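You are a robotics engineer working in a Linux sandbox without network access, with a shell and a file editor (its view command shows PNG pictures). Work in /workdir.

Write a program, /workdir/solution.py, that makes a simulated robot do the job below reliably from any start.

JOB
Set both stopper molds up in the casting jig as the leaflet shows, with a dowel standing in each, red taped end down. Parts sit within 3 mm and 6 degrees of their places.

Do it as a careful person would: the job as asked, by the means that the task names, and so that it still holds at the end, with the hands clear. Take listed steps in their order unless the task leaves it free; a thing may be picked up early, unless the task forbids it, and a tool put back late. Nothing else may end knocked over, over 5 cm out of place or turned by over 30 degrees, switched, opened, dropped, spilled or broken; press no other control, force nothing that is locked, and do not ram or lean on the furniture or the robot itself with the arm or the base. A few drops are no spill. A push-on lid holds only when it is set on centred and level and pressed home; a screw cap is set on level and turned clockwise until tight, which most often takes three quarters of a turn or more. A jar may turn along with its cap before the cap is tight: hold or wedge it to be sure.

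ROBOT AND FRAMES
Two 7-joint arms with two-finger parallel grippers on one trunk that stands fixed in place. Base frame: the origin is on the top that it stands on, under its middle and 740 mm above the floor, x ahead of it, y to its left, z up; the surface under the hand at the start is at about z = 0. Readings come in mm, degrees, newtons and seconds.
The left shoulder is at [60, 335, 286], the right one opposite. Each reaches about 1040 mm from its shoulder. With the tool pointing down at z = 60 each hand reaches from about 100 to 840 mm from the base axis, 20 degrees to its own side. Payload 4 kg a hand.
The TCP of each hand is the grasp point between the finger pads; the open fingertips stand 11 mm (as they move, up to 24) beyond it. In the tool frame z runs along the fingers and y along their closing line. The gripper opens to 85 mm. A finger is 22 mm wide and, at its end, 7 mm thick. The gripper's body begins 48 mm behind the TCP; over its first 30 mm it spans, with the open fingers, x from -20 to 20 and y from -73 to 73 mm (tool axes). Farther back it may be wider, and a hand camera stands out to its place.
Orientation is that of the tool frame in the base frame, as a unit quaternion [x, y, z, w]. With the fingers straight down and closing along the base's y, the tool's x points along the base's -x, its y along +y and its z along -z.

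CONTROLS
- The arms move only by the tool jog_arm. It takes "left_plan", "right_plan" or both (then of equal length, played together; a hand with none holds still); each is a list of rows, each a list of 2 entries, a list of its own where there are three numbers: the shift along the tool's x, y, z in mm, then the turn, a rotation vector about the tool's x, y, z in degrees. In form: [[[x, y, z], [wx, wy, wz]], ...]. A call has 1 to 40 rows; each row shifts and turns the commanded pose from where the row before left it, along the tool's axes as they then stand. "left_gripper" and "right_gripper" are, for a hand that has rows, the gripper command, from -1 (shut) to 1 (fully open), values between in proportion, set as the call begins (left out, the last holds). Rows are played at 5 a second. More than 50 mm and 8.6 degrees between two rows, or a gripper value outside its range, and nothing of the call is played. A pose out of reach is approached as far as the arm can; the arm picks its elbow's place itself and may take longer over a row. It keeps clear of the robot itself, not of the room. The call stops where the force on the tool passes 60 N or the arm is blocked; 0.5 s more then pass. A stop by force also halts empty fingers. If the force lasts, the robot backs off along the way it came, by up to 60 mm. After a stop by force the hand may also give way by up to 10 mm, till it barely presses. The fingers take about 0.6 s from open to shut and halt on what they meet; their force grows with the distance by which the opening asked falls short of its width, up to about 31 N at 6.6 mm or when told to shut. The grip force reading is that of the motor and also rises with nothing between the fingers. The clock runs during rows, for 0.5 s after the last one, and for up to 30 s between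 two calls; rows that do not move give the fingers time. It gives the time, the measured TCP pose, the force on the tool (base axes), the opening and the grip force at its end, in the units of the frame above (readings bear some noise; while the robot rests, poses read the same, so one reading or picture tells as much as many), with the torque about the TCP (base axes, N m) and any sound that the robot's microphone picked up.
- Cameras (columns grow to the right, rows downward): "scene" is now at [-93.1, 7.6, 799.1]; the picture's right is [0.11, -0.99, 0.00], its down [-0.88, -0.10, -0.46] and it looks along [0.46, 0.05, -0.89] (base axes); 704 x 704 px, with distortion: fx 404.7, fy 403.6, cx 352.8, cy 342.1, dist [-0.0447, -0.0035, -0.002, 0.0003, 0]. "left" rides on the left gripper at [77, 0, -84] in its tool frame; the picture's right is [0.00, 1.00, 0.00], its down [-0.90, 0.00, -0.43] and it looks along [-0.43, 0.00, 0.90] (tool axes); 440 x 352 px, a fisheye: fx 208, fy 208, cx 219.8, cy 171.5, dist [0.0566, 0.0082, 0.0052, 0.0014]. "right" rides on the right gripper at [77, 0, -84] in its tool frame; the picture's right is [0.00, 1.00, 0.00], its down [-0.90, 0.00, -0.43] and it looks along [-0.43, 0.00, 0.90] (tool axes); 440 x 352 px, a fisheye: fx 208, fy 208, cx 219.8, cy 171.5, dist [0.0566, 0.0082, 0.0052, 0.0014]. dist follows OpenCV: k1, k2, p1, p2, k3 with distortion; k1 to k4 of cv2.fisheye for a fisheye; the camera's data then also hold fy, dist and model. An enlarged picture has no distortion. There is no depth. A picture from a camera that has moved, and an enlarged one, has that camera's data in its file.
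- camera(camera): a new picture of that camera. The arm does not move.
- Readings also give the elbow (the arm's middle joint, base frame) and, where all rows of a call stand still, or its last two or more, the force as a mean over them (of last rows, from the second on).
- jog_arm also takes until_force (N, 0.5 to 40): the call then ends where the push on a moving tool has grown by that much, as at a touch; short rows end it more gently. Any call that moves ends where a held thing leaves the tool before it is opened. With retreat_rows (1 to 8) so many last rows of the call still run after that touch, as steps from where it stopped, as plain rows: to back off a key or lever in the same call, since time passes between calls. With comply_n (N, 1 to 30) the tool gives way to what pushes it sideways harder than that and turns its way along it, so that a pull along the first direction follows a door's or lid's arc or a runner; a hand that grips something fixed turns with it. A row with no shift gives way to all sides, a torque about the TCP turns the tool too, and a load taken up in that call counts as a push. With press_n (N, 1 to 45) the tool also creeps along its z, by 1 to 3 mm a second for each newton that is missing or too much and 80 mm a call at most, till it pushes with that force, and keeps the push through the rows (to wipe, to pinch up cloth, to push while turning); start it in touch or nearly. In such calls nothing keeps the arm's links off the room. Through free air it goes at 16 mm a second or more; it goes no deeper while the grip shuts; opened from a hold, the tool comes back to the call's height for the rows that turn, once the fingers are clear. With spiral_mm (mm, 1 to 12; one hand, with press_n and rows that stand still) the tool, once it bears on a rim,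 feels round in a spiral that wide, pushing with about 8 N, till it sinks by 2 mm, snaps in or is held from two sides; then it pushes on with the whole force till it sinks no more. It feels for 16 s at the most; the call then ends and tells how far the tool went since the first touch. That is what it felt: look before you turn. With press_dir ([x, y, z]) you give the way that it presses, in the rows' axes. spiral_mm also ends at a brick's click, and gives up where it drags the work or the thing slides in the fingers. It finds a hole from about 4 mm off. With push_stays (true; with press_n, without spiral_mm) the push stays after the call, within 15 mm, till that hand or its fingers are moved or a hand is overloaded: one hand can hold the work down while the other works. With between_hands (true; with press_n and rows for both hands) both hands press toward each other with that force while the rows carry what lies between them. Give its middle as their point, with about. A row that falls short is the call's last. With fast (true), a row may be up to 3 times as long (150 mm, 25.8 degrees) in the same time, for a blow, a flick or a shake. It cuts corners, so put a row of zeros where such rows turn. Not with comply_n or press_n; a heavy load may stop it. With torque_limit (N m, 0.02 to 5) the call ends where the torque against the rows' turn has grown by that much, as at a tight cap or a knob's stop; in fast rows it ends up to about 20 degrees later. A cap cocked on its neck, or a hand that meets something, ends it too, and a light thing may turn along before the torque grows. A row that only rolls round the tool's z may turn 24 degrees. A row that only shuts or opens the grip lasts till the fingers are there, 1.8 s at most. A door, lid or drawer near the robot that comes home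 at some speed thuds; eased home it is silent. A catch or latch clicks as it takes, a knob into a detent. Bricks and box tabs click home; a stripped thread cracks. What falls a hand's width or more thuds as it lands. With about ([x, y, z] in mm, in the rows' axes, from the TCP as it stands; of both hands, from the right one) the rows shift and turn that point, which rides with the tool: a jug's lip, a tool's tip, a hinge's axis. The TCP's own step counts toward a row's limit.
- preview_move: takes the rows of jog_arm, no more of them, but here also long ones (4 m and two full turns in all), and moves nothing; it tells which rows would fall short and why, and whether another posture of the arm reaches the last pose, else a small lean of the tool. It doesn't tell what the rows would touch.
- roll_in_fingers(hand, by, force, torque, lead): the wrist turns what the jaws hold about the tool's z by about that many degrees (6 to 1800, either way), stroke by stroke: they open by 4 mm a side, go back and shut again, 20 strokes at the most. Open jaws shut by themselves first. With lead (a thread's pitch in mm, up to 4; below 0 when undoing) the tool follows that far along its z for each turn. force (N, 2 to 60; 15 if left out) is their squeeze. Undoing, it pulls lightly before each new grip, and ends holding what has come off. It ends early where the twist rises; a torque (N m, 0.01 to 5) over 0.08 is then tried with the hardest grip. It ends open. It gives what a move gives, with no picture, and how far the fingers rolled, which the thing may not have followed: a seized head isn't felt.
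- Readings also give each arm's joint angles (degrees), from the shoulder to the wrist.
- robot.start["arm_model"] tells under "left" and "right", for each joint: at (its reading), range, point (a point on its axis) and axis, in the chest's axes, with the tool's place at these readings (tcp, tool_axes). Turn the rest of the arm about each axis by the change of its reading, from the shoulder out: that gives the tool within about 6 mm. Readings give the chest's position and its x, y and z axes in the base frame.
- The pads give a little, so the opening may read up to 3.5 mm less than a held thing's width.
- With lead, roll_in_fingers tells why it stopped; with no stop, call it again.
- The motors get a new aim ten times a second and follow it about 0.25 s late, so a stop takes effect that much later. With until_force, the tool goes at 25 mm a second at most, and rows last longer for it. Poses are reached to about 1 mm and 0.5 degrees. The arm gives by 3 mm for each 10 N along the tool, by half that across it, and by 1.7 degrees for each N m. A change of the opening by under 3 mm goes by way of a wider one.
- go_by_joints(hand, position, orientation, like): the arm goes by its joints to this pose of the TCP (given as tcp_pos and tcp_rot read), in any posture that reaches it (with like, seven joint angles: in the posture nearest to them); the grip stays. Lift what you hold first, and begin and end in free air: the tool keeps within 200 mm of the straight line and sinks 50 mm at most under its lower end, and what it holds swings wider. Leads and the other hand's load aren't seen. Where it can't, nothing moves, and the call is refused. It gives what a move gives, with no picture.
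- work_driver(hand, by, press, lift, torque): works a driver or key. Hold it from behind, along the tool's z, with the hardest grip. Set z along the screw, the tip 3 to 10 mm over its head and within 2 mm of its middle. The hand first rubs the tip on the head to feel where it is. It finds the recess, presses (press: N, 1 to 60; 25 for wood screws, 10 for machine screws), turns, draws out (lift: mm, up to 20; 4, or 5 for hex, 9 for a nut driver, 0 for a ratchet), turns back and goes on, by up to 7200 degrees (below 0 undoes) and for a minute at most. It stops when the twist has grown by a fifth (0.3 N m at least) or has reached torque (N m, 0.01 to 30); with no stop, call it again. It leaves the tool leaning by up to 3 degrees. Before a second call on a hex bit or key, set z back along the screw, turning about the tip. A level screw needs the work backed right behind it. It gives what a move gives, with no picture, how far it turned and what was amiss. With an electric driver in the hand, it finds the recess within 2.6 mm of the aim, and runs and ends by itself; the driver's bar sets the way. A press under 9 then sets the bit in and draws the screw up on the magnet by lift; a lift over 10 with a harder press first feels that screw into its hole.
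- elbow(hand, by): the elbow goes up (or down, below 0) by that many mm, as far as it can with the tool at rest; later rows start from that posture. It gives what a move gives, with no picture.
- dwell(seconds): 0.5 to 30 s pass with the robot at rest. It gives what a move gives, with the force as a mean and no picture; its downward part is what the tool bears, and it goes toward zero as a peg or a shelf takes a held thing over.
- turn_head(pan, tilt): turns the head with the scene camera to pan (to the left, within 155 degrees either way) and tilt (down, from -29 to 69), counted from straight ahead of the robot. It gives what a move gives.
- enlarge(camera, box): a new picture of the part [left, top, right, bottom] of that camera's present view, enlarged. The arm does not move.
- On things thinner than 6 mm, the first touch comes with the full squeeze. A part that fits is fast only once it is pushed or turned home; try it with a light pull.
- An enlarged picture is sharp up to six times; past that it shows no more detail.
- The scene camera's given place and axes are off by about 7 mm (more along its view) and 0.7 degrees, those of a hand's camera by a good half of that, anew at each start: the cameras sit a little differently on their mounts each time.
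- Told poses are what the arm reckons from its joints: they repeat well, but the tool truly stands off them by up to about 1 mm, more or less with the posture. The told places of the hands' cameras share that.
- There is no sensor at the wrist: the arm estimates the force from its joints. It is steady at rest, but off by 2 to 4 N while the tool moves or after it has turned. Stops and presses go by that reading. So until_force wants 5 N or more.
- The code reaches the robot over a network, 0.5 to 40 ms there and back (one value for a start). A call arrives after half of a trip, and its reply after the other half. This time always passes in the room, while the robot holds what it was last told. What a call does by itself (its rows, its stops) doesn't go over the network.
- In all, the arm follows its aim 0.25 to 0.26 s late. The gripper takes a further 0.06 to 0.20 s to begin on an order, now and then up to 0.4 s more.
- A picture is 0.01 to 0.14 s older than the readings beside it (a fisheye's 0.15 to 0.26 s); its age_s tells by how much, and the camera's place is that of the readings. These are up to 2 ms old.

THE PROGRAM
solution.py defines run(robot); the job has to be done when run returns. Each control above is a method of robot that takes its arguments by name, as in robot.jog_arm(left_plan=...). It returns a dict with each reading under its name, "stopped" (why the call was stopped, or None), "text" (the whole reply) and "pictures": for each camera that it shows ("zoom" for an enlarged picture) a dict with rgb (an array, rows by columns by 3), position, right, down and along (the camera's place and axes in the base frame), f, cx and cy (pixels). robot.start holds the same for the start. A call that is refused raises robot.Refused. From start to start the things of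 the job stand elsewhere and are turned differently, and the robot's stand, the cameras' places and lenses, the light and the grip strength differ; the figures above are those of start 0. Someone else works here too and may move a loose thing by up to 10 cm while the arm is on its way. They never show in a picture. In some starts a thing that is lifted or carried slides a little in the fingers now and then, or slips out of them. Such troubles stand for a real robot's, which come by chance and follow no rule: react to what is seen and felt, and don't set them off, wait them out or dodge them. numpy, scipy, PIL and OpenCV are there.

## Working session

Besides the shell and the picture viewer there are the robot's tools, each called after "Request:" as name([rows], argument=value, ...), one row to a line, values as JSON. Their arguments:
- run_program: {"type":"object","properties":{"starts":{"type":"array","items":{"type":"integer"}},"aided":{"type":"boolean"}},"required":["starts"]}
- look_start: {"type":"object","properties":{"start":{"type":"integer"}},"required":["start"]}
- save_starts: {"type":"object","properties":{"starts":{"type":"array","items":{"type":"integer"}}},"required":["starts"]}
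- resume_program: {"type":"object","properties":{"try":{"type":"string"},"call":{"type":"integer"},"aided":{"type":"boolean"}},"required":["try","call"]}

Start 0 reads:
time_s: 0.0
left_tcp_pos: [435.5, 146.1, 260.6]
left_tcp_rot: [0.0, 1.0, 0.0, -0.001]
left_contact_force: [0.0, 0.0, 0.0]
left_ft_torque: [0.0, 0.0, 0.0]
left_finger_gap: 85.1
left_grasp_force: 0.0
left_joint angles: [-1.3, 21.9, -38.1, 93.3, 14.2, 69.7, 140.2]
left_elbow: [213.0, 340.0, 677.9]
right_tcp_pos: [496.8, -219.6, 291.0]
right_tcp_rot: [0.0, 1.0, -0.001, 0.0]
right_contact_force: [0.0, 0.0, 0.0]
right_ft_torque: [0.0, 0.0, 0.0]
right_finger_gap: 85.1
right_grasp_force: 0.0
right_joint angles: [-19.3, 29.4, -54.1, 83.1, 23.9, 79.6, 144.5]
right_elbow: [248.0, -404.0, 654.9]
chest position: [-0.0, -0.0, 285.9]
chest axes: [[1.0, 0.0004, 0.0], [-0.0004, 1.0, 0.0], [0.0, 0.0, 1.0]]
head pan, tilt: [6.5, 62.6]
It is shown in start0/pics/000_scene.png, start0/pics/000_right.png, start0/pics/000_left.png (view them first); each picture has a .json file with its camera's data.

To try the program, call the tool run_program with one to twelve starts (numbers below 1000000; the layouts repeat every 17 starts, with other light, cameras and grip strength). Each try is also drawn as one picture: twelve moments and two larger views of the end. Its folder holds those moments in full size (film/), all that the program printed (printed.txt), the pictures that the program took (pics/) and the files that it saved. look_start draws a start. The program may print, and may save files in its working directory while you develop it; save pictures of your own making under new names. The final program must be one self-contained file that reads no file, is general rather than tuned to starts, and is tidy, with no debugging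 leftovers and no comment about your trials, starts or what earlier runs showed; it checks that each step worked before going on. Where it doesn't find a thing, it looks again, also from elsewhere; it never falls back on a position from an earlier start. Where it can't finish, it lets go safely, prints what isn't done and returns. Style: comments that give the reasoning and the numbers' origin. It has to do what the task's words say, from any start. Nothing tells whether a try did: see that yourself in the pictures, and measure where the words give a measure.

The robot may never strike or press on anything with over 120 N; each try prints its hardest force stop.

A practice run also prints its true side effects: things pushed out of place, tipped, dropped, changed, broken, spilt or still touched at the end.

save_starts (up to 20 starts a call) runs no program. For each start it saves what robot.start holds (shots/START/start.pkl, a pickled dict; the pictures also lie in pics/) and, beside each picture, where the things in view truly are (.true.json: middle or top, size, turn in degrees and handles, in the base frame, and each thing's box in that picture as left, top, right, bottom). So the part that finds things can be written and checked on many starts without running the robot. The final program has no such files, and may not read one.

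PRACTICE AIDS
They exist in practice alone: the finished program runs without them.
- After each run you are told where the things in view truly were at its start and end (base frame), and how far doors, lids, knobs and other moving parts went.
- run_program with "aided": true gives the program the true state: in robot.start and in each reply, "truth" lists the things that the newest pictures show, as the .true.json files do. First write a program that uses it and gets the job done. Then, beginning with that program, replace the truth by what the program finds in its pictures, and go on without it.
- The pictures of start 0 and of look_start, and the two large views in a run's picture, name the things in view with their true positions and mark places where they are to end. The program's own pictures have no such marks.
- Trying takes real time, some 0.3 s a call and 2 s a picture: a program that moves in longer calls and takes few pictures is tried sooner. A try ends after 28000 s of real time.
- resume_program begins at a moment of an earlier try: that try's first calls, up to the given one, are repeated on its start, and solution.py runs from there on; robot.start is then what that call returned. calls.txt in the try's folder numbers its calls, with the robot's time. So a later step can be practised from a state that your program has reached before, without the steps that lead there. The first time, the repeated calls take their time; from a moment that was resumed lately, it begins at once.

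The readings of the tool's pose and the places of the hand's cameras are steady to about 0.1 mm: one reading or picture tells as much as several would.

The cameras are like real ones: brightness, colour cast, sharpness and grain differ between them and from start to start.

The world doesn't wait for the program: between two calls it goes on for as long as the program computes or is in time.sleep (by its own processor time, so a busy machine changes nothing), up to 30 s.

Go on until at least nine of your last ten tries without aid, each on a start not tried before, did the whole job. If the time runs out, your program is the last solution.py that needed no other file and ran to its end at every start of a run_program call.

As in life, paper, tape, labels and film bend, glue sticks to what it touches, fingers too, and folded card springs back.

```bash
cd /workdir; ls -laR . | head -50; cat start0/pics/*.json; nproc; python -c "import cv2, scipy, numpy; print(cv2.__version__, scipy.__version__, numpy.__version__)"
```

```text
.:
total 16
drwxr-xr-x  4 agent agent 4096 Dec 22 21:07 .
drwxr-xr-x 22 root  root  4096 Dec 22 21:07 ..
drwxr-xr-x  2 agent agent 4096 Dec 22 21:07 pics
drwxr-xr-x  3 agent agent 4096 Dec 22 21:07 start0

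./pics:
total 8
drwxr-xr-x 2 agent agent 4096 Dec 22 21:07 .
drwxr-xr-x 4 agent agent 4096 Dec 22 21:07 ..

./start0:
total 12
drwxr-xr-x 3 agent agent 4096 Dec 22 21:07 .
drwxr-xr-x 4 agent agent 4096 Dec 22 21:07 ..
drwxr-xr-x 2 agent agent 4096 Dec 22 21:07 pics

./start0/pics:
total 1076
drwxr-xr-x 2 agent agent   4096 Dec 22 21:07 .
drwxr-xr-x 3 agent agent   4096 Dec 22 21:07 ..
-rw-r--r-- 1 agent agent    267 Jan  1  1970 000_left.json
-rw-r--r-- 1 agent agent 193466 Jan  1  1970 000_left.png
-rw-r--r-- 1 agent agent    268 Jan  1  1970 000_right.json
-rw-r--r-- 1 agent agent 251051 Jan  1  1970 000_right.png
-rw-r--r-- 1 agent agent    271 Jan  1  1970 000_scene.json
-rw-r--r-- 1 agent agent 627673 Jan  1  1970 000_scene.png
{"position": [358.5, 146.1, 344.9], "right": [0.0001, 1.0, 0.0002], "down": [0.9032, -0.0002, 0.4291], "along": [0.4291, 0.0001, -0.9032], "f": 208.0, "cx": 219.8, "cy": 171.5, "fy": 208.0, "dist": [0.0566, 0.0082, 0.0052, 0.0014], "model": "fisheye", "age_s": 0.256}{"position": [419.3, -218.4, 376.2], "right": [-0.0006, 1.0, -0.0008], "down": [0.9024, 0.0009, 0.431], "along": [0.431, -0.0004, -0.9024], "f": 208.0, "cx": 219.8, "cy": 171.5, "fy": 208.0, "dist": [0.0566, 0.0082, 0.0052, 0.0014], "model": "fisheye", "age_s": 0.191}{"position": [-93.1, 7.6, 799.1], "right": [0.114, -0.9935, 0.0], "down": [-0.8823, -0.1012, -0.4597], "along": [0.4567, 0.0524, -0.8881], "f": 404.7, "cx": 352.8, "cy": 342.1, "fy": 403.6, "dist": [-0.0447, -0.0035, -0.002, 0.0003, 0], "model": "radial", "age_s": 0.044}2
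4.12.0 1.16.1 2.3.5
```

View /workdir/start0/pics/000_scene.png

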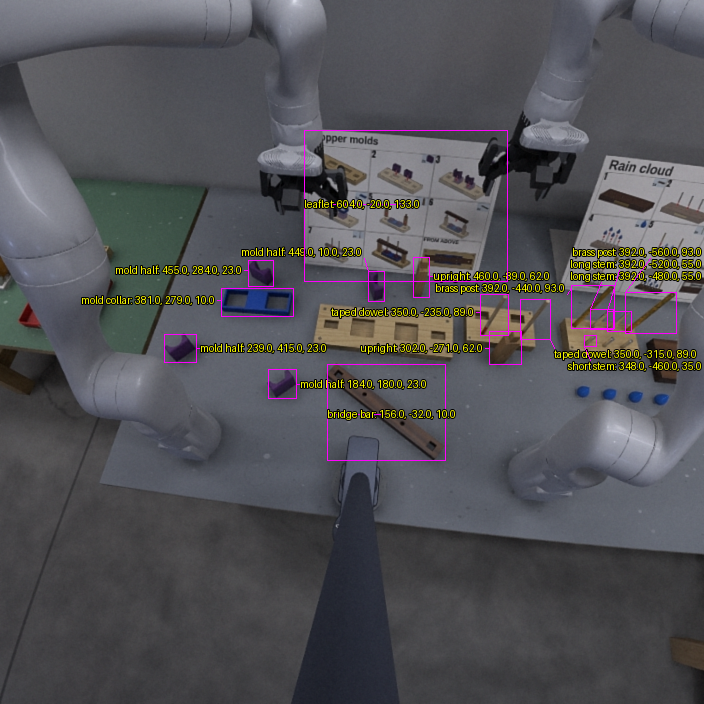

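View /workdir/start0/pics/000_right.png

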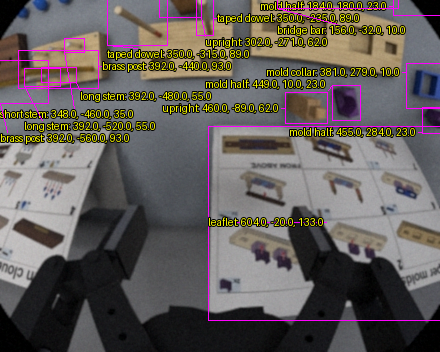

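View /workdir/start0/pics/000_left.png

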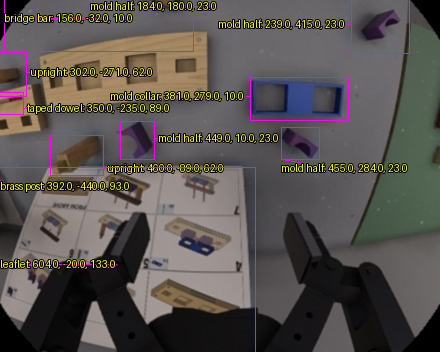

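Request:
save_starts(starts=[0,1,2,3,4,5,6,7,8,9,10,11,12,13,14,15,16])

```text
shots/0: start.pkl, pics/000_scene.true.json, pics/000_right.true.json, pics/000_left.true.json
shots/1: start.pkl, pics/000_scene.true.json, pics/000_right.true.json, pics/000_left.true.json
shots/2: start.pkl, pics/000_scene.true.json, pics/000_right.true.json, pics/000_left.true.json
shots/3: start.pkl, pics/000_scene.true.json, pics/000_right.true.json, pics/000_left.true.json
shots/4: start.pkl, pics/000_scene.true.json, pics/000_right.true.json, pics/000_left.true.json
shots/5: start.pkl, pics/000_scene.true.json, pics/000_right.true.json, pics/000_left.true.json
shots/6: start.pkl, pics/000_scene.true.json, pics/000_right.true.json, pics/000_left.true.json
shots/7: start.pkl, pics/000_scene.true.json, pics/000_right.true.json, pics/000_left.true.json
shots/8: start.pkl, pics/000_scene.true.json, pics/000_right.true.json, pics/000_left.true.json
shots/9: start.pkl, pics/000_scene.true.json, pics/000_right.true.json, pics/000_left.true.json
shots/10: start.pkl, pics/000_scene.true.json, pics/000_right.true.json, pics/000_left.true.json
shots/11: start.pkl, pics/000_scene.true.json, pics/000_right.true.json, pics/000_left.true.json
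shots/12: start.pkl, pics/000_scene.true.json, pics/000_right.true.json, pics/000_left.true.json
shots/13: start.pkl, pics/000_scene.true.json, pics/000_right.true.json, pics/000_left.true.json
shots/14: start.pkl, pics/000_scene.true.json, pics/000_right.true.json, pics/000_left.true.json
shots/15: start.pkl, pics/000_scene.true.json, pics/000_right.true.json, pics/000_left.true.json
shots/16: start.pkl, pics/000_scene.true.json, pics/000_right.true.json, pics/000_left.true.json
```

```bash
cd /workdir; ls -R shots/0; cat shots/0/pics/*scene.true.json; python -c "
import pickle
d=pickle.load(open('shots/0/start.pkl','rb'))
for k,v in d.items():
    if k!='pictures': print(k,v)
for k,v in d['pictures'].items(): print(k,{a:b for a,b in v.items() if a!='rgb'})
"
```

```text
shots/0:
pics
start.pkl

shots/0/pics:
000_left.json
000_left.png
000_left.true.json
000_right.json
000_right.png
000_right.true.json
000_scene.json
000_scene.png
000_scene.true.json
{"time_s": 0.0, "things": [{"name": "mold half", "centre": [184.0, 180.0, 23.0], "size": [50.0, 22.0, 46.0], "yaw": -45.0, "tilt": 0, "foot_top_z": [0.0, 46.0], "box": [268, 369, 296, 398]}, {"name": "mold half", "centre": [455.0, 284.0, 23.0], "size": [50.0, 22.0, 46.0], "yaw": -117.0, "tilt": 0, "foot_top_z": [0.0, 46.0], "box": [248, 260, 273, 286]}, {"name": "mold half", "centre": [449.0, 10.0, 23.0], "size": [50.0, 22.0, 46.0], "yaw": -157.0, "tilt": 0, "foot_top_z": [0.0, 46.0], "box": [368, 271, 384, 301]}, {"name": "mold half", "centre": [239.0, 415.0, 23.0], "size": [50.0, 22.0, 46.0], "yaw": -42.0, "tilt": 0, "foot_top_z": [0.0, 46.0], "box": [164, 334, 196, 362]}, {"name": "mold collar", "centre": [381.0, 279.0, 10.0], "size": [156.0, 54.0, 20.0], "yaw": 92.0, "tilt": 0, "foot_top_z": [0.0, 20.0], "box": [221,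 288, 293, 316]}, {"name": "upright", "centre": [302.0, -271.0, 62.0], "size": [30.0, 20.0, 124.0], "yaw": 99.0, "tilt": 0, "foot_top_z": [0.0, 124.0], "box": [489, 331, 521, 364]}, {"name": "taped dowel", "centre": [350.0, -235.0, 89.0], "size": [8.0, 8.0, 170.0], "yaw": -90.0, "tilt": 0, "foot_top_z": [4.0, 174.0], "box": [480, 294, 508, 335]}, {"name": "upright", "centre": [460.0, -89.0, 62.0], "size": [30.0, 20.0, 124.0], "yaw": 3.0, "tilt": 0, "foot_top_z": [0.0, 124.0], "box": [413, 257, 429, 297]}, {"name": "taped dowel", "centre": [350.0, -315.0, 89.0], "size": [8.0, 8.0, 170.0], "yaw": -90.0, "tilt": 0, "foot_top_z": [4.0, 174.0], "box": [520, 299, 550, 339]}, {"name": "bridge bar", "centre": [156.0, -32.0, 10.0], "size": [276.0, 32.0, 20.0], "yaw": 57.0, "tilt": 0, "foot_top_z": [0.0, 20.0], "box": [327, 364, 445, 460]}, {"name": "leaflet", "centre": [604.0, -20.0, 133.0], "size": [420.0, 193.0, 265.0], "yaw": -90.0, "tilt": 0, "foot_top_z": [0.0, 265.0], "box": [304, 130, 507, 281]}, {"name": "brass post", "centre": [392.0, -440.0, 93.0], "size": [10.0, 10.0, 175.0], "yaw": -90.0, "tilt": 0, "foot_top_z": [5.0, 180.0], "box": [571, 285, 614, 328]}, {"name": "long stem", "centre": [392.0, -480.0, 55.0], "size": [8.0, 8.0, 100.0], "yaw": -90.0, "tilt": 0, "foot_top_z": [5.0, 105.0], "box": [590, 309, 613, 329]}, {"name": "short stem", "centre": [348.0, -460.0, 35.0], "size": [8.0, 8.0, 60.0], "yaw": -90.0, "tilt": 0, "foot_top_z": [5.0, 65.0], "box": [584, 335, 596, 346]}, {"name": "long stem", "centre": [392.0, -520.0, 55.0], "size": [8.0, 8.0, 100.0], "yaw": -90.0, "tilt": 0, "foot_top_z": [5.0, 105.0], "box": [607, 311, 631, 331]}, {"name": "brass post", "centre": [392.0, -560.0, 93.0], "size": [10.0, 10.0, 175.0], "yaw": -90.0, "tilt": 0, "foot_top_z": [5.0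, 180.0], "box": [625, 292, 676, 333]}]}stopped None
text time_s: 0.0
left_tcp_pos: [435.5, 146.1, 260.6]
left_tcp_rot: [0.0, 1.0, 0.0, -0.001]
left_contact_force: [0.0, 0.0, 0.0]
left_ft_torque: [0.0, 0.0, 0.0]
left_finger_gap: 85.1
left_grasp_force: 0.0
left_joint angles: [-1.3, 21.9, -38.1, 93.3, 14.2, 69.7, 140.2]
left_elbow: [213.0, 340.0, 677.9]
right_tcp_pos: [496.8, -219.6, 291.0]
right_tcp_rot: [0.0, 1.0, -0.001, 0.0]
right_contact_force: [0.0, 0.0, 0.0]
right_ft_torque: [0.0, 0.0, 0.0]
right_finger_gap: 85.1
right_grasp_force: 0.0
right_joint angles: [-19.3, 29.4, -54.1, 83.1, 23.9, 79.6, 144.5]
right_elbow: [248.0, -404.0, 654.9]
chest position: [-0.0, -0.0, 285.9]
chest axes: [[1.0, 0.0004, 0.0], [-0.0004, 1.0, 0.0], [0.0, 0.0, 1.0]]
head pan, tilt: [6.5, 62.6]
time_s 0.0
left_tcp_pos [435.5, 146.1, 260.6]
left_tcp_rot [0.0, 1.0, 0.0, -0.001]
left_contact_force [0.0, 0.0, 0.0]
left_ft_torque [0.0, 0.0, 0.0]
left_finger_gap 85.1
left_grasp_force 0.0
left_joint angles [-1.3, 21.9, -38.1, 93.3, 14.2, 69.7, 140.2]
left_elbow [213.0, 340.0, 677.9]
right_tcp_pos [496.8, -219.6, 291.0]
right_tcp_rot [0.0, 1.0, -0.001, 0.0]
right_contact_force [0.0, 0.0, 0.0]
right_ft_torque [0.0, 0.0, 0.0]
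right_finger_gap 85.1
right_grasp_force 0.0
right_joint angles [-19.3, 29.4, -54.1, 83.1, 23.9, 79.6, 144.5]
right_elbow [248.0, -404.0, 654.9]
chest position [-0.0, -0.0, 285.9]
chest axes [[1.0, 0.0004, 0.0], [-0.0004, 1.0, 0.0], [0.0, 0.0, 1.0]]
head pan, tilt [6.5, 62.6]
arm_model {'left': {'at': [-1.28, 21.91, -38.13, 93.32, 14.17, 69.74, 140.22], 'range': [[-175.0, 175.0], [-126.0, 126.0], [-175.0, 175.0], [2.0, 145.0], [-175.0, 175.0], [-117.0, 117.0], [-175.0, 175.0]], 'point': [[60.0, 330.0, -128.3], [59.9, 335.4, 0.0], [138.2, 343.5, 195.2], [213.2, 340.2, 391.9], [359.8, 209.9, 321.0], [436.0, 146.2, 284.3], [435.8, 146.0, 116.8]], 'axis': [[0.0, 0.0, -1.0], [-0.0224, 0.9997, 0.0], [0.3731, 0.0084, 0.9278], [0.5551, 0.7992, -0.2304], [0.7205, -0.6004, -0.3469], [0.6399, 0.7684, -0.0009], [-0.001, -0.0003, -1.0]], 'slides': [False, False, False, False, False, False, False], 'tcp': [435.6, 146.0, -25.2], 'tool_axes': [[-1.0, 0.0002, 0.001], [0.0002, 1.0, -0.0003], [-0.001, -0.0003, -1.0]]}, 'right': {'at': [-19.29, 29.41, -54.07, 83.1, 23.93, 79.56, 144.46], 'range': [[-175.0, 175.0], [-126.0, 126.0], [-175.0, 175.0], [2.0, 145.0], [-175.0, 175.0], [-117.0, 117.0], [-175.0, 175.0]], 'point': [[60.0, -330.0, -128.3], [58.2, -335.1, 0.0], [153.6, -375.2, 183.3], [248.1, -404.3, 369.1], [411.9, -280.2, 333.9], [496.6, -219.5, 314.7], [496.6, -219.5, 147.2]], 'axis': [[0.0, 0.0, 1.0], [0.3303, 0.9439, 0.0], [-0.4634, 0.1622, -0.8712], [-0.472, 0.7869, 0.3976], [-0.8002, -0.5716, 0.1813], [-0.5815, 0.8136, -0.0015], [-0.0008, 0.0013, 1.0]], 'slides': [False, False, False, False, False, False, False], 'tcp': [496.7, -219.7, 5.2], 'tool_axes': [[-1.0, -0.0003, -0.0008], [-0.0003, 1.0, -0.0013], [0.0008, -0.0013, -1.0]]}}
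scene {'position': array([-93.1,   7.6, 799.1]), 'right': array([ 0.114 , -0.9935,  0.    ]), 'down': array([-0.8823, -0.1012, -0.4597]), 'along': array([ 0.4567,  0.0524, -0.8881]), 'f': 404.7, 'cx': 352.8, 'cy': 342.1, 'fy': 403.6, 'dist': array([-0.0447, -0.0035, -0.002 ,  0.0003,  0.    ]), 'model': 'radial', 'age_s': 0.044}
right {'position': array([ 419.3, -218.4,  376.2]), 'right': array([-6.e-04,  1.e+00, -8.e-04]), 'down': array([9.024e-01, 9.000e-04, 4.310e-01]), 'along': array([ 4.310e-01, -4.000e-04, -9.024e-01]), 'f': 208.0, 'cx': 219.8, 'cy': 171.5, 'fy': 208.0, 'dist': array([0.0566, 0.0082, 0.0052, 0.0014]), 'model': 'fisheye', 'age_s': 0.191}
left {'position': array([358.5, 146.1, 344.9]), 'right': array([1.e-04, 1.e+00, 2.e-04]), 'down': array([ 9.032e-01, -2.000e-04,  4.291e-01]), 'along': array([ 4.291e-01,  1.000e-04, -9.032e-01]), 'f': 208.0, 'cx': 219.8, 'cy': 171.5, 'fy': 208.0, 'dist': array([0.0566, 0.0082, 0.0052, 0.0014]), 'model': 'fisheye', 'age_s': 0.256}
```

```bash
cd /workdir; python -c "
import json,cv2,numpy as np,pickle
ims=[]
for s in range(17):
    d=pickle.load(open(f'shots/{s}/start.pkl','rb'))
    print('==',s,d['head pan, tilt'],d['left_tcp_pos'],d['right_tcp_pos'],d['pictures']['scene']['position'],d['pictures']['scene']['f'],d['pictures']['left']['f'],d['chest position'])
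    seen={}
    for c in ['scene','left','right']:
        for t in json.load(open(f'shots/{s}/pics/000_{c}.true.json'))['things']:
            seen[(t['name'],tuple(t['centre']))]=t
    for k in sorted(seen):
        t=seen[k]; print('  ',t['name'],[int(x) for x in t['centre']],[int(x) for x in t['size']],int(t['yaw']),t['tilt'], end=';')
    print()
    ims.append(cv2.imread(f'shots/{s}/pics/000_scene.png')[60:560])
for i in range(0,17,6):
    g=ims[i:i+6]
    while len(g)<6: g.append(np.zeros_like(g[0]))
    cv2.imwrite(f'/tmp/m{i//6}.png',np.vstack([np.hstack(g[0:2]),np.hstack(g[2:4]),np.hstack(g[4:6])]))
"
```

```text
== 0 [6.5, 62.6] [435.5, 146.1, 260.6] [496.8, -219.6, 291.0] [-93.1   7.6 799.1] 404.7 208.0 [-0.0, -0.0, 285.9]
   brass post [392, -560, 93] [10, 10, 175] -90 0;   brass post [392, -440, 93] [10, 10, 175] -90 0;   bridge bar [156, -32, 10] [276, 32, 20] 57 0;   leaflet [604, -20, 133] [420, 193, 265] -90 0;   long stem [392, -520, 55] [8, 8, 100] -90 0;   long stem [392, -480, 55] [8, 8, 100] -90 0;   mold collar [381, 279, 10] [156, 54, 20] 92 0;   mold half [184, 180, 23] [50, 22, 46] -45 0;   mold half [239, 415, 23] [50, 22, 46] -42 0;   mold half [449, 10, 23] [50, 22, 46] -157 0;   mold half [455, 284, 23] [50, 22, 46] -117 0;   short stem [348, -460, 35] [8, 8, 60] -90 0;   taped dowel [350, -315, 89] [8, 8, 170] -90 0;   taped dowel [350, -235, 89] [8, 8, 170] -90 0;   upright [302, -271, 62] [30, 20, 124] 99 0;   upright [460, -89, 62] [30, 20, 124] 3 0;
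== 1 [-15.4, 68.2] [443.9, 119.8, 330.4] [463.3, -284.5, 277.9] [-102.4  -16.   793. ] 362.4 208.0 [0.0, 0.2, 285.8]
   brass post [342, -560, 93] [10, 10, 175] -90 0;   brass post [342, -440, 93] [10, 10, 175] -90 0;   bridge bar [171, 21, 10] [276, 32, 20] -92 0;   leaflet [567, -64, 133] [420, 193, 265] -90 0;   long stem [342, -520, 55] [8, 8, 100] -90 0;   long stem [342, -480, 55] [8, 8, 100] -90 0;   mold collar [443, 236, 10] [156, 54, 20] 1 0;   mold half [98, 52, 23] [50, 22, 46] -43 0;   mold half [270, 172, 23] [50, 22, 46] 162 0;   mold half [379, 146, 23] [50, 22, 46] 118 0;   mold half [432, -63, 23] [50, 22, 46] 59 0;   short stem [298, -460, 35] [8, 8, 60] -90 0;   taped dowel [300, -315, 89] [8, 8, 170] -90 0;   taped dowel [300, -235, 89] [8, 8, 170] -90 0;   upright [118, -79, 62] [30, 20, 124] -22 0;   upright [382, -136, 62] [30, 20, 124] 148 0;
== 2 [-2.0, 66.3] [425.5, 174.5, 307.5] [424.7, -176.2, 325.9] [-97.7  -2.2 795. ] 403.1 208.0 [0.2, -0.1, 285.7]
   brass post [392, -440, 93] [10, 10, 175] -90 0;   bridge bar [240, -25, 10] [276, 32, 20] -85 0;   leaflet [608, -53, 133] [420, 193, 265] -89 0;   long stem [392, -520, 55] [8, 8, 100] -90 0;   long stem [392, -480, 55] [8, 8, 100] -90 0;   mold collar [349, 241, 10] [156, 54, 20] 105 0;   mold half [135, 218, 23] [50, 22, 46] -25 0;   mold half [149, -26, 23] [50, 22, 46] -81 0;   mold half [282, 401, 23] [50, 22, 46] 56 0;   mold half [453, 256, 23] [50, 22, 46] 113 0;   short stem [348, -500, 35] [8, 8, 60] -90 0;   short stem [348, -460, 35] [8, 8, 60] -90 0;   taped dowel [350, -315, 89] [8, 8, 170] -90 0;   taped dowel [350, -235, 89] [8, 8, 170] -90 0;   upright [209, -373, 62] [30, 20, 124] -18 0;   upright [466, -62, 62] [30, 20, 124] 141 0;
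== 3 [5.3, 68.8] [424.6, 177.6, 326.5] [500.9, -210.6, 260.3] [-101.3    5.4  792.3] 404.7 208.0 [0.0, -0.1, 285.8]
   brass post [392, -440, 93] [10, 10, 175] -90 0;   bridge bar [165, -49, 10] [276, 32, 20] 83 0;   leaflet [581, 24, 133] [420, 193, 265] -92 0;   long stem [392, -520, 55] [8, 8, 100] -90 0;   long stem [392, -480, 55] [8, 8, 100] -90 0;   mold collar [366, 270, 10] [156, 54, 20] -113 0;   mold half [208, 406, 23] [50, 22, 46] -31 0;   mold half [242, 258, 23] [50, 22, 46] 17 0;   mold half [257, 125, 23] [50, 22, 46] -70 0;   mold half [489, 331, 23] [50, 22, 46] 32 0;   short stem [348, -500, 35] [8, 8, 60] -90 0;   short stem [348, -460, 35] [8, 8, 60] -90 0;   taped dowel [350, -315, 89] [8, 8, 170] -90 0;   taped dowel [350, -235, 89] [8, 8, 170] -90 0;   upright [427, -16, 62] [30, 20, 124] 91 0;   upright [480, -294, 62] [30, 20, 124] -140 0;
== 4 [4.3, 68.8] [477.4, 259.1, 256.0] [432.3, -157.0, 335.7] [-101.3    4.4  792.4] 385.8 208.0 [-0.1, 0.2, 285.9]
   brass post [392, -440, 93] [10, 10, 175] -90 0;   bridge bar [151, -152, 10] [276, 32, 20] 53 0;   leaflet [616, -1, 133] [420, 193, 265] -92 0;   long stem [392, -480, 55] [8, 8, 100] -90 0;   mold collar [400, 268, 10] [156, 54, 20] -137 0;   mold half [185, 97, 23] [50, 22, 46] -12 0;   mold half [255, 271, 23] [50, 22, 46] -119 0;   mold half [399, 382, 23] [50, 22, 46] 168 0;   mold half [412, 30, 23] [50, 22, 46] -155 0;   short stem [348, -460, 35] [8, 8, 60] -90 0;   taped dowel [350, -315, 89] [8, 8, 170] -90 0;   taped dowel [350, -235, 89] [8, 8, 170] -90 0;   upright [267, -321, 62] [30, 20, 124] -63 0;   upright [445, -104, 62] [30, 20, 124] 99 0;
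== 5 [9.2, 64.0] [506.7, 437.5, 347.7] [375.1, -25.1, 332.6] [-95.3  10.4 797.6] 392.4 208.0 [-0.0, -0.0, 285.9]
   brass post [292, -340, 93] [10, 10, 175] -90 0;   bridge bar [370, 61, 10] [276, 32, 20] -89 0;   leaflet [516, 57, 133] [420, 193, 265] -91 0;   mold collar [442, 409, 10] [156, 54, 20] 142 0;   mold half [69, 185, 23] [50, 22, 46] -75 0;   mold half [100, 64, 23] [50, 22, 46] 40 0;   mold half [167, 314, 23] [50, 22, 46] 127 0;   mold half [315, 205, 23] [50, 22, 46] -95 0;   taped dowel [250, -215, 89] [8, 8, 170] -90 0;   taped dowel [250, -135, 89] [8, 8, 170] -90 0;   upright [410, -296, 62] [30, 20, 124] -96 0;   upright [448, -217, 62] [30, 20, 124] 112 0;
== 6 [7.1, 61.5] [431.3, 157.8, 277.8] [409.8, -207.5, 338.9] [-91.7   8.5 800.4] 350.2 208.0 [-0.2, 0.1, 285.8]
   brass post [392, -440, 93] [10, 10, 175] -90 0;   bridge bar [168, -45, 10] [276, 32, 20] -124 0;   leaflet [603, 51, 133] [420, 193, 265] -92 0;   long stem [392, -520, 55] [8, 8, 100] -90 0;   long stem [392, -480, 55] [8, 8, 100] -90 0;   mold collar [424, 264, 10] [156, 54, 20] -64 0;   mold half [93, 208, 23] [50, 22, 46] 26 0;   mold half [211, 139, 23] [50, 22, 46] -6 0;   mold half [302, 184, 23] [50, 22, 46] -118 0;   mold half [444, 68, 23] [50, 22, 46] -74 0;   short stem [348, -500, 35] [8, 8, 60] -90 0;   short stem [348, -460, 35] [8, 8, 60] -90 0;   taped dowel [350, -315, 89] [8, 8, 170] -90 0;   taped dowel [350, -235, 89] [8, 8, 170] -90 0;   upright [240, -297, 62] [30, 20, 124] 99 0;   upright [530, -275, 62] [30, 20, 124] -41 0;
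== 7 [-0.3, 62.3] [430.4, 162.4, 286.7] [440.2, -134.9, 258.8] [-9.220e+01 -4.000e-01  7.995e+02] 353.4 208.0 [0.0, 0.1, 285.9]
   brass post [392, -440, 93] [10, 10, 175] -90 0;   bridge bar [151, -138, 10] [276, 32, 20] 102 0;   leaflet [620, 4, 133] [420, 193, 265] -89 0;   long stem [392, -520, 55] [8, 8, 100] -90 0;   long stem [392, -480, 55] [8, 8, 100] -90 0;   mold collar [424, 334, 10] [156, 54, 20] -110 0;   mold half [174, 111, 23] [50, 22, 46] -85 0;   mold half [212, 200, 23] [50, 22, 46] 21 0;   mold half [398, 111, 23] [50, 22, 46] 94 0;   mold half [455, 160, 23] [50, 22, 46] 83 0;   short stem [348, -500, 35] [8, 8, 60] -90 0;   short stem [348, -460, 35] [8, 8, 60] -90 0;   taped dowel [350, -315, 89] [8, 8, 170] -90 0;   taped dowel [350, -235, 89] [8, 8, 170] -90 0;   upright [229, -181, 62] [30, 20, 124] 23 0;   upright [478, -302, 62] [30, 20, 124] 32 0;
== 8 [2.0, 68.8] [427.6, 170.1, 281.6] [489.6, -236.7, 284.6] [-101.2    2.   792.4] 386.2 208.0 [-0.2, -0.1, 285.7]
   brass post [342, -560, 93] [10, 10, 175] -90 0;   brass post [342, -440, 93] [10, 10, 175] -90 0;   bridge bar [178, 30, 10] [276, 32, 20] 88 0;   leaflet [519, -130, 133] [420, 193, 265] -91 0;   long stem [342, -520, 55] [8, 8, 100] -90 0;   long stem [342, -480, 55] [8, 8, 100] -90 0;   mold collar [289, 352, 10] [156, 54, 20] -11 0;   mold half [116, 32, 23] [50, 22, 46] 59 0;   mold half [160, 280, 23] [50, 22, 46] 178 0;   mold half [269, 174, 23] [50, 22, 46] -37 0;   mold half [412, 158, 23] [50, 22, 46] 104 0;   short stem [298, -460, 35] [8, 8, 60] -90 0;   taped dowel [300, -315, 89] [8, 8, 170] -90 0;   taped dowel [300, -235, 89] [8, 8, 170] -90 0;   upright [129, -265, 62] [30, 20, 124] 6 0;   upright [151, -153, 62] [30, 20, 124] -61 0;
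== 9 [-3.0, 68.8] [539.1, 321.0, 266.3] [446.4, -109.8, 298.2] [-101.2   -3.1  792.4] 346.5 208.0 [0.1, 0.1, 285.8]
   brass post [342, -390, 93] [10, 10, 175] -90 0;   bridge bar [121, -97, 10] [276, 32, 20] -86 0;   leaflet [569, -1, 133] [420, 193, 265] -89 0;   long stem [342, -470, 55] [8, 8, 100] -90 0;   long stem [342, -430, 55] [8, 8, 100] -90 0;   mold collar [246, 307, 10] [156, 54, 20] -9 0;   mold half [89, 198, 23] [50, 22, 46] 169 0;   mold half [168, 152, 23] [50, 22, 46] 147 0;   mold half [353, 415, 23] [50, 22, 46] -103 0;   mold half [427, 108, 23] [50, 22, 46] -49 0;   short stem [298, -410, 35] [8, 8, 60] -90 0;   taped dowel [300, -265, 89] [8, 8, 170] -90 0;   taped dowel [300, -185, 89] [8, 8, 170] -90 0;   upright [400, -77, 62] [30, 20, 124] 56 0;   upright [423, 14, 62] [30, 20, 124] -106 0;
== 10 [6.8, 62.4] [491.5, 232.0, 264.3] [443.0, -123.2, 254.2] [-92.8   8.  799.4] 365.7 208.0 [0.2, -0.0, 285.9]
   brass post [392, -440, 93] [10, 10, 175] -90 0;   bridge bar [238, -51, 10] [276, 32, 20] -91 0;   leaflet [608, 12, 133] [420, 193, 265] -90 0;   long stem [392, -520, 55] [8, 8, 100] -90 0;   long stem [392, -480, 55] [8, 8, 100] -90 0;   mold collar [391, 267, 10] [156, 54, 20] -178 0;   mold half [75, 82, 23] [50, 22, 46] 3 0;   mold half [212, 358, 23] [50, 22, 46] 47 0;   mold half [251, 269, 23] [50, 22, 46] -120 0;   mold half [399, 117, 23] [50, 22, 46] 85 0;   short stem [348, -500, 35] [8, 8, 60] -90 0;   short stem [348, -460, 35] [8, 8, 60] -90 0;   taped dowel [350, -315, 89] [8, 8, 170] -90 0;   taped dowel [350, -235, 89] [8, 8, 170] -90 0;   upright [147, 4, 62] [30, 20, 124] 70 0;   upright [440, -64, 62] [30, 20, 124] 159 0;
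== 11 [9.6, 60.4] [397.2, 462.6, 316.2] [375.5, 28.5, 277.7] [-90.7  11.7 801.9] 366.9 208.0 [0.3, -0.1, 285.9]
   brass post [392, -340, 93] [10, 10, 175] -90 0;   bridge bar [212, 34, 10] [276, 32, 20] 85 0;   leaflet [607, 105, 133] [420, 193, 265] -93 0;   mold collar [186, 338, 10] [156, 54, 20] 96 0;   mold half [347, 368, 23] [50, 22, 46] -58 0;   mold half [450, 345, 23] [50, 22, 46] -98 0;   mold half [452, 449, 23] [50, 22, 46] -88 0;   mold half [460, 123, 23] [50, 22, 46] 3 0;   taped dowel [350, -215, 89] [8, 8, 170] -90 0;   taped dowel [350, -135, 89] [8, 8, 170] -90 0;   upright [222, -135, 62] [30, 20, 124] -6 0;   upright [423, 32, 62] [30, 20, 124] -36 0;
== 12 [3.6, 68.8] [477.3, 260.0, 273.6] [439.9, -134.5, 267.1] [-101.2    3.7  792.3] 348.1 208.0 [-0.0, -0.1, 285.8]
   brass post [342, -390, 93] [10, 10, 175] -90 0;   bridge bar [109, -22, 10] [276, 32, 20] -96 0;   leaflet [554, 30, 133] [420, 193, 265] -90 0;   long stem [342, -470, 55] [8, 8, 100] -90 0;   long stem [342, -430, 55] [8, 8, 100] -90 0;   mold collar [451, 370, 10] [156, 54, 20] 53 0;   mold half [180, 244, 23] [50, 22, 46] 48 0;   mold half [342, 250, 23] [50, 22, 46] -100 0;   mold half [399, 121, 23] [50, 22, 46] 18 0;   mold half [407, 9, 23] [50, 22, 46] -33 0;   short stem [298, -450, 35] [8, 8, 60] -90 0;   short stem [298, -410, 35] [8, 8, 60] -90 0;   taped dowel [300, -265, 89] [8, 8, 170] -90 0;   taped dowel [300, -185, 89] [8, 8, 170] -90 0;   upright [180, -74, 62] [30, 20, 124] 177 0;   upright [230, -218, 62] [30, 20, 124] -121 0;
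== 13 [-3.6, 68.8] [415.0, 197.8, 286.2] [362.1, -102.7, 346.5] [-101.2   -3.6  792.4] 355.3 208.0 [-0.1, 0.1, 285.7]
   brass post [392, -440, 93] [10, 10, 175] -90 0;   bridge bar [109, -75, 10] [276, 32, 20] 88 0;   leaflet [603, -14, 133] [420, 193, 265] -97 0;   mold collar [391, 193, 10] [156, 54, 20] 113 0;   mold half [234, 111, 23] [50, 22, 46] -148 0;   mold half [240, 330, 23] [50, 22, 46] -88 0;   mold half [258, 226, 23] [50, 22, 46] 145 0;   mold half [373, 339, 23] [50, 22, 46] -150 0;   taped dowel [350, -315, 89] [8, 8, 170] -90 0;   taped dowel [350, -235, 89] [8, 8, 170] -90 0;   upright [238, -88, 62] [30, 20, 124] -21 0;   upright [485, -292, 62] [30, 20, 124] 159 0;
== 14 [10.7, 63.4] [455.3, 431.3, 350.8] [375.9, -17.8, 268.9] [-94.9  12.3 798.3] 399.9 208.0 [0.0, 0.0, 285.8]
   brass post [342, -340, 93] [10, 10, 175] -90 0;   bridge bar [188, -31, 10] [276, 32, 20] 101 0;   leaflet [575, 71, 133] [420, 193, 265] -89 0;   long stem [342, -380, 55] [8, 8, 100] -90 0;   mold collar [233, 456, 10] [156, 54, 20] -150 0;   mold half [161, 248, 23] [50, 22, 46] -171 0;   mold half [339, 297, 23] [50, 22, 46] 60 0;   mold half [427, 28, 23] [50, 22, 46] -157 0;   mold half [429, 287, 23] [50, 22, 46] -87 0;   short stem [298, -360, 35] [8, 8, 60] -90 0;   taped dowel [300, -215, 89] [8, 8, 170] -90 0;   taped dowel [300, -135, 89] [8, 8, 170] -90 0;   upright [236, -297, 62] [30, 20, 124] 10 0;   upright [439, -53, 62] [30, 20, 124] -110 0;
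== 15 [-15.2, 61.2] [448.2, 101.9, 315.3] [420.9, -343.3, 271.2] [-93.1 -18.2 800.8] 387.5 208.0 [0.1, 0.1, 285.9]
   brass post [392, -540, 93] [10, 10, 175] -90 0;   bridge bar [224, -168, 10] [276, 32, 20] -87 0;   leaflet [551, -181, 133] [420, 193, 265] -90 0;   long stem [392, -620, 55] [8, 8, 100] -90 0;   long stem [392, -580, 55] [8, 8, 100] -90 0;   mold collar [549, 154, 10] [156, 54, 20] -95 0;   mold half [87, 37, 23] [50, 22, 46] -32 0;   mold half [93, 230, 23] [50, 22, 46] -48 0;   mold half [104, -67, 23] [50, 22, 46] 103 0;   mold half [111, 133, 23] [50, 22, 46] -160 0;   short stem [348, -600, 35] [8, 8, 60] -90 0;   short stem [348, -560, 35] [8, 8, 60] -90 0;   taped dowel [350, -415, 89] [8, 8, 170] -90 0;   taped dowel [350, -335, 89] [8, 8, 170] -90 0;   upright [244, -431, 62] [30, 20, 124] 106 0;   upright [399, -282, 62] [30, 20, 124] 142 0;
== 16 [-2.1, 68.8] [469.3, 274.9, 292.9] [427.6, -170.5, 323.2] [-101.2   -2.2  792.4] 365.2 208.0 [-0.2, 0.2, 285.7]
   brass post [392, -440, 93] [10, 10, 175] -90 0;   bridge bar [241, -32, 10] [276, 32, 20] -90 0;   leaflet [607, 34, 133] [420, 193, 265] -86 0;   long stem [392, -520, 55] [8, 8, 100] -90 0;   long stem [392, -480, 55] [8, 8, 100] -90 0;   mold collar [574, 314, 10] [156, 54, 20] 11 0;   mold half [118, 254, 23] [50, 22, 46] -140 0;   mold half [167, 180, 23] [50, 22, 46] 8 0;   mold half [330, 278, 23] [50, 22, 46] 166 0;   mold half [421, -116, 23] [50, 22, 46] 118 0;   short stem [348, -500, 35] [8, 8, 60] -90 0;   short stem [348, -460, 35] [8, 8, 60] -90 0;   taped dowel [350, -315, 89] [8, 8, 170] -90 0;   taped dowel [350, -235, 89] [8, 8, 170] -90 0;   upright [169, -59, 62] [30, 20, 124] -1 0;   upright [275, -392, 62] [30, 20, 124] 148 0;
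```

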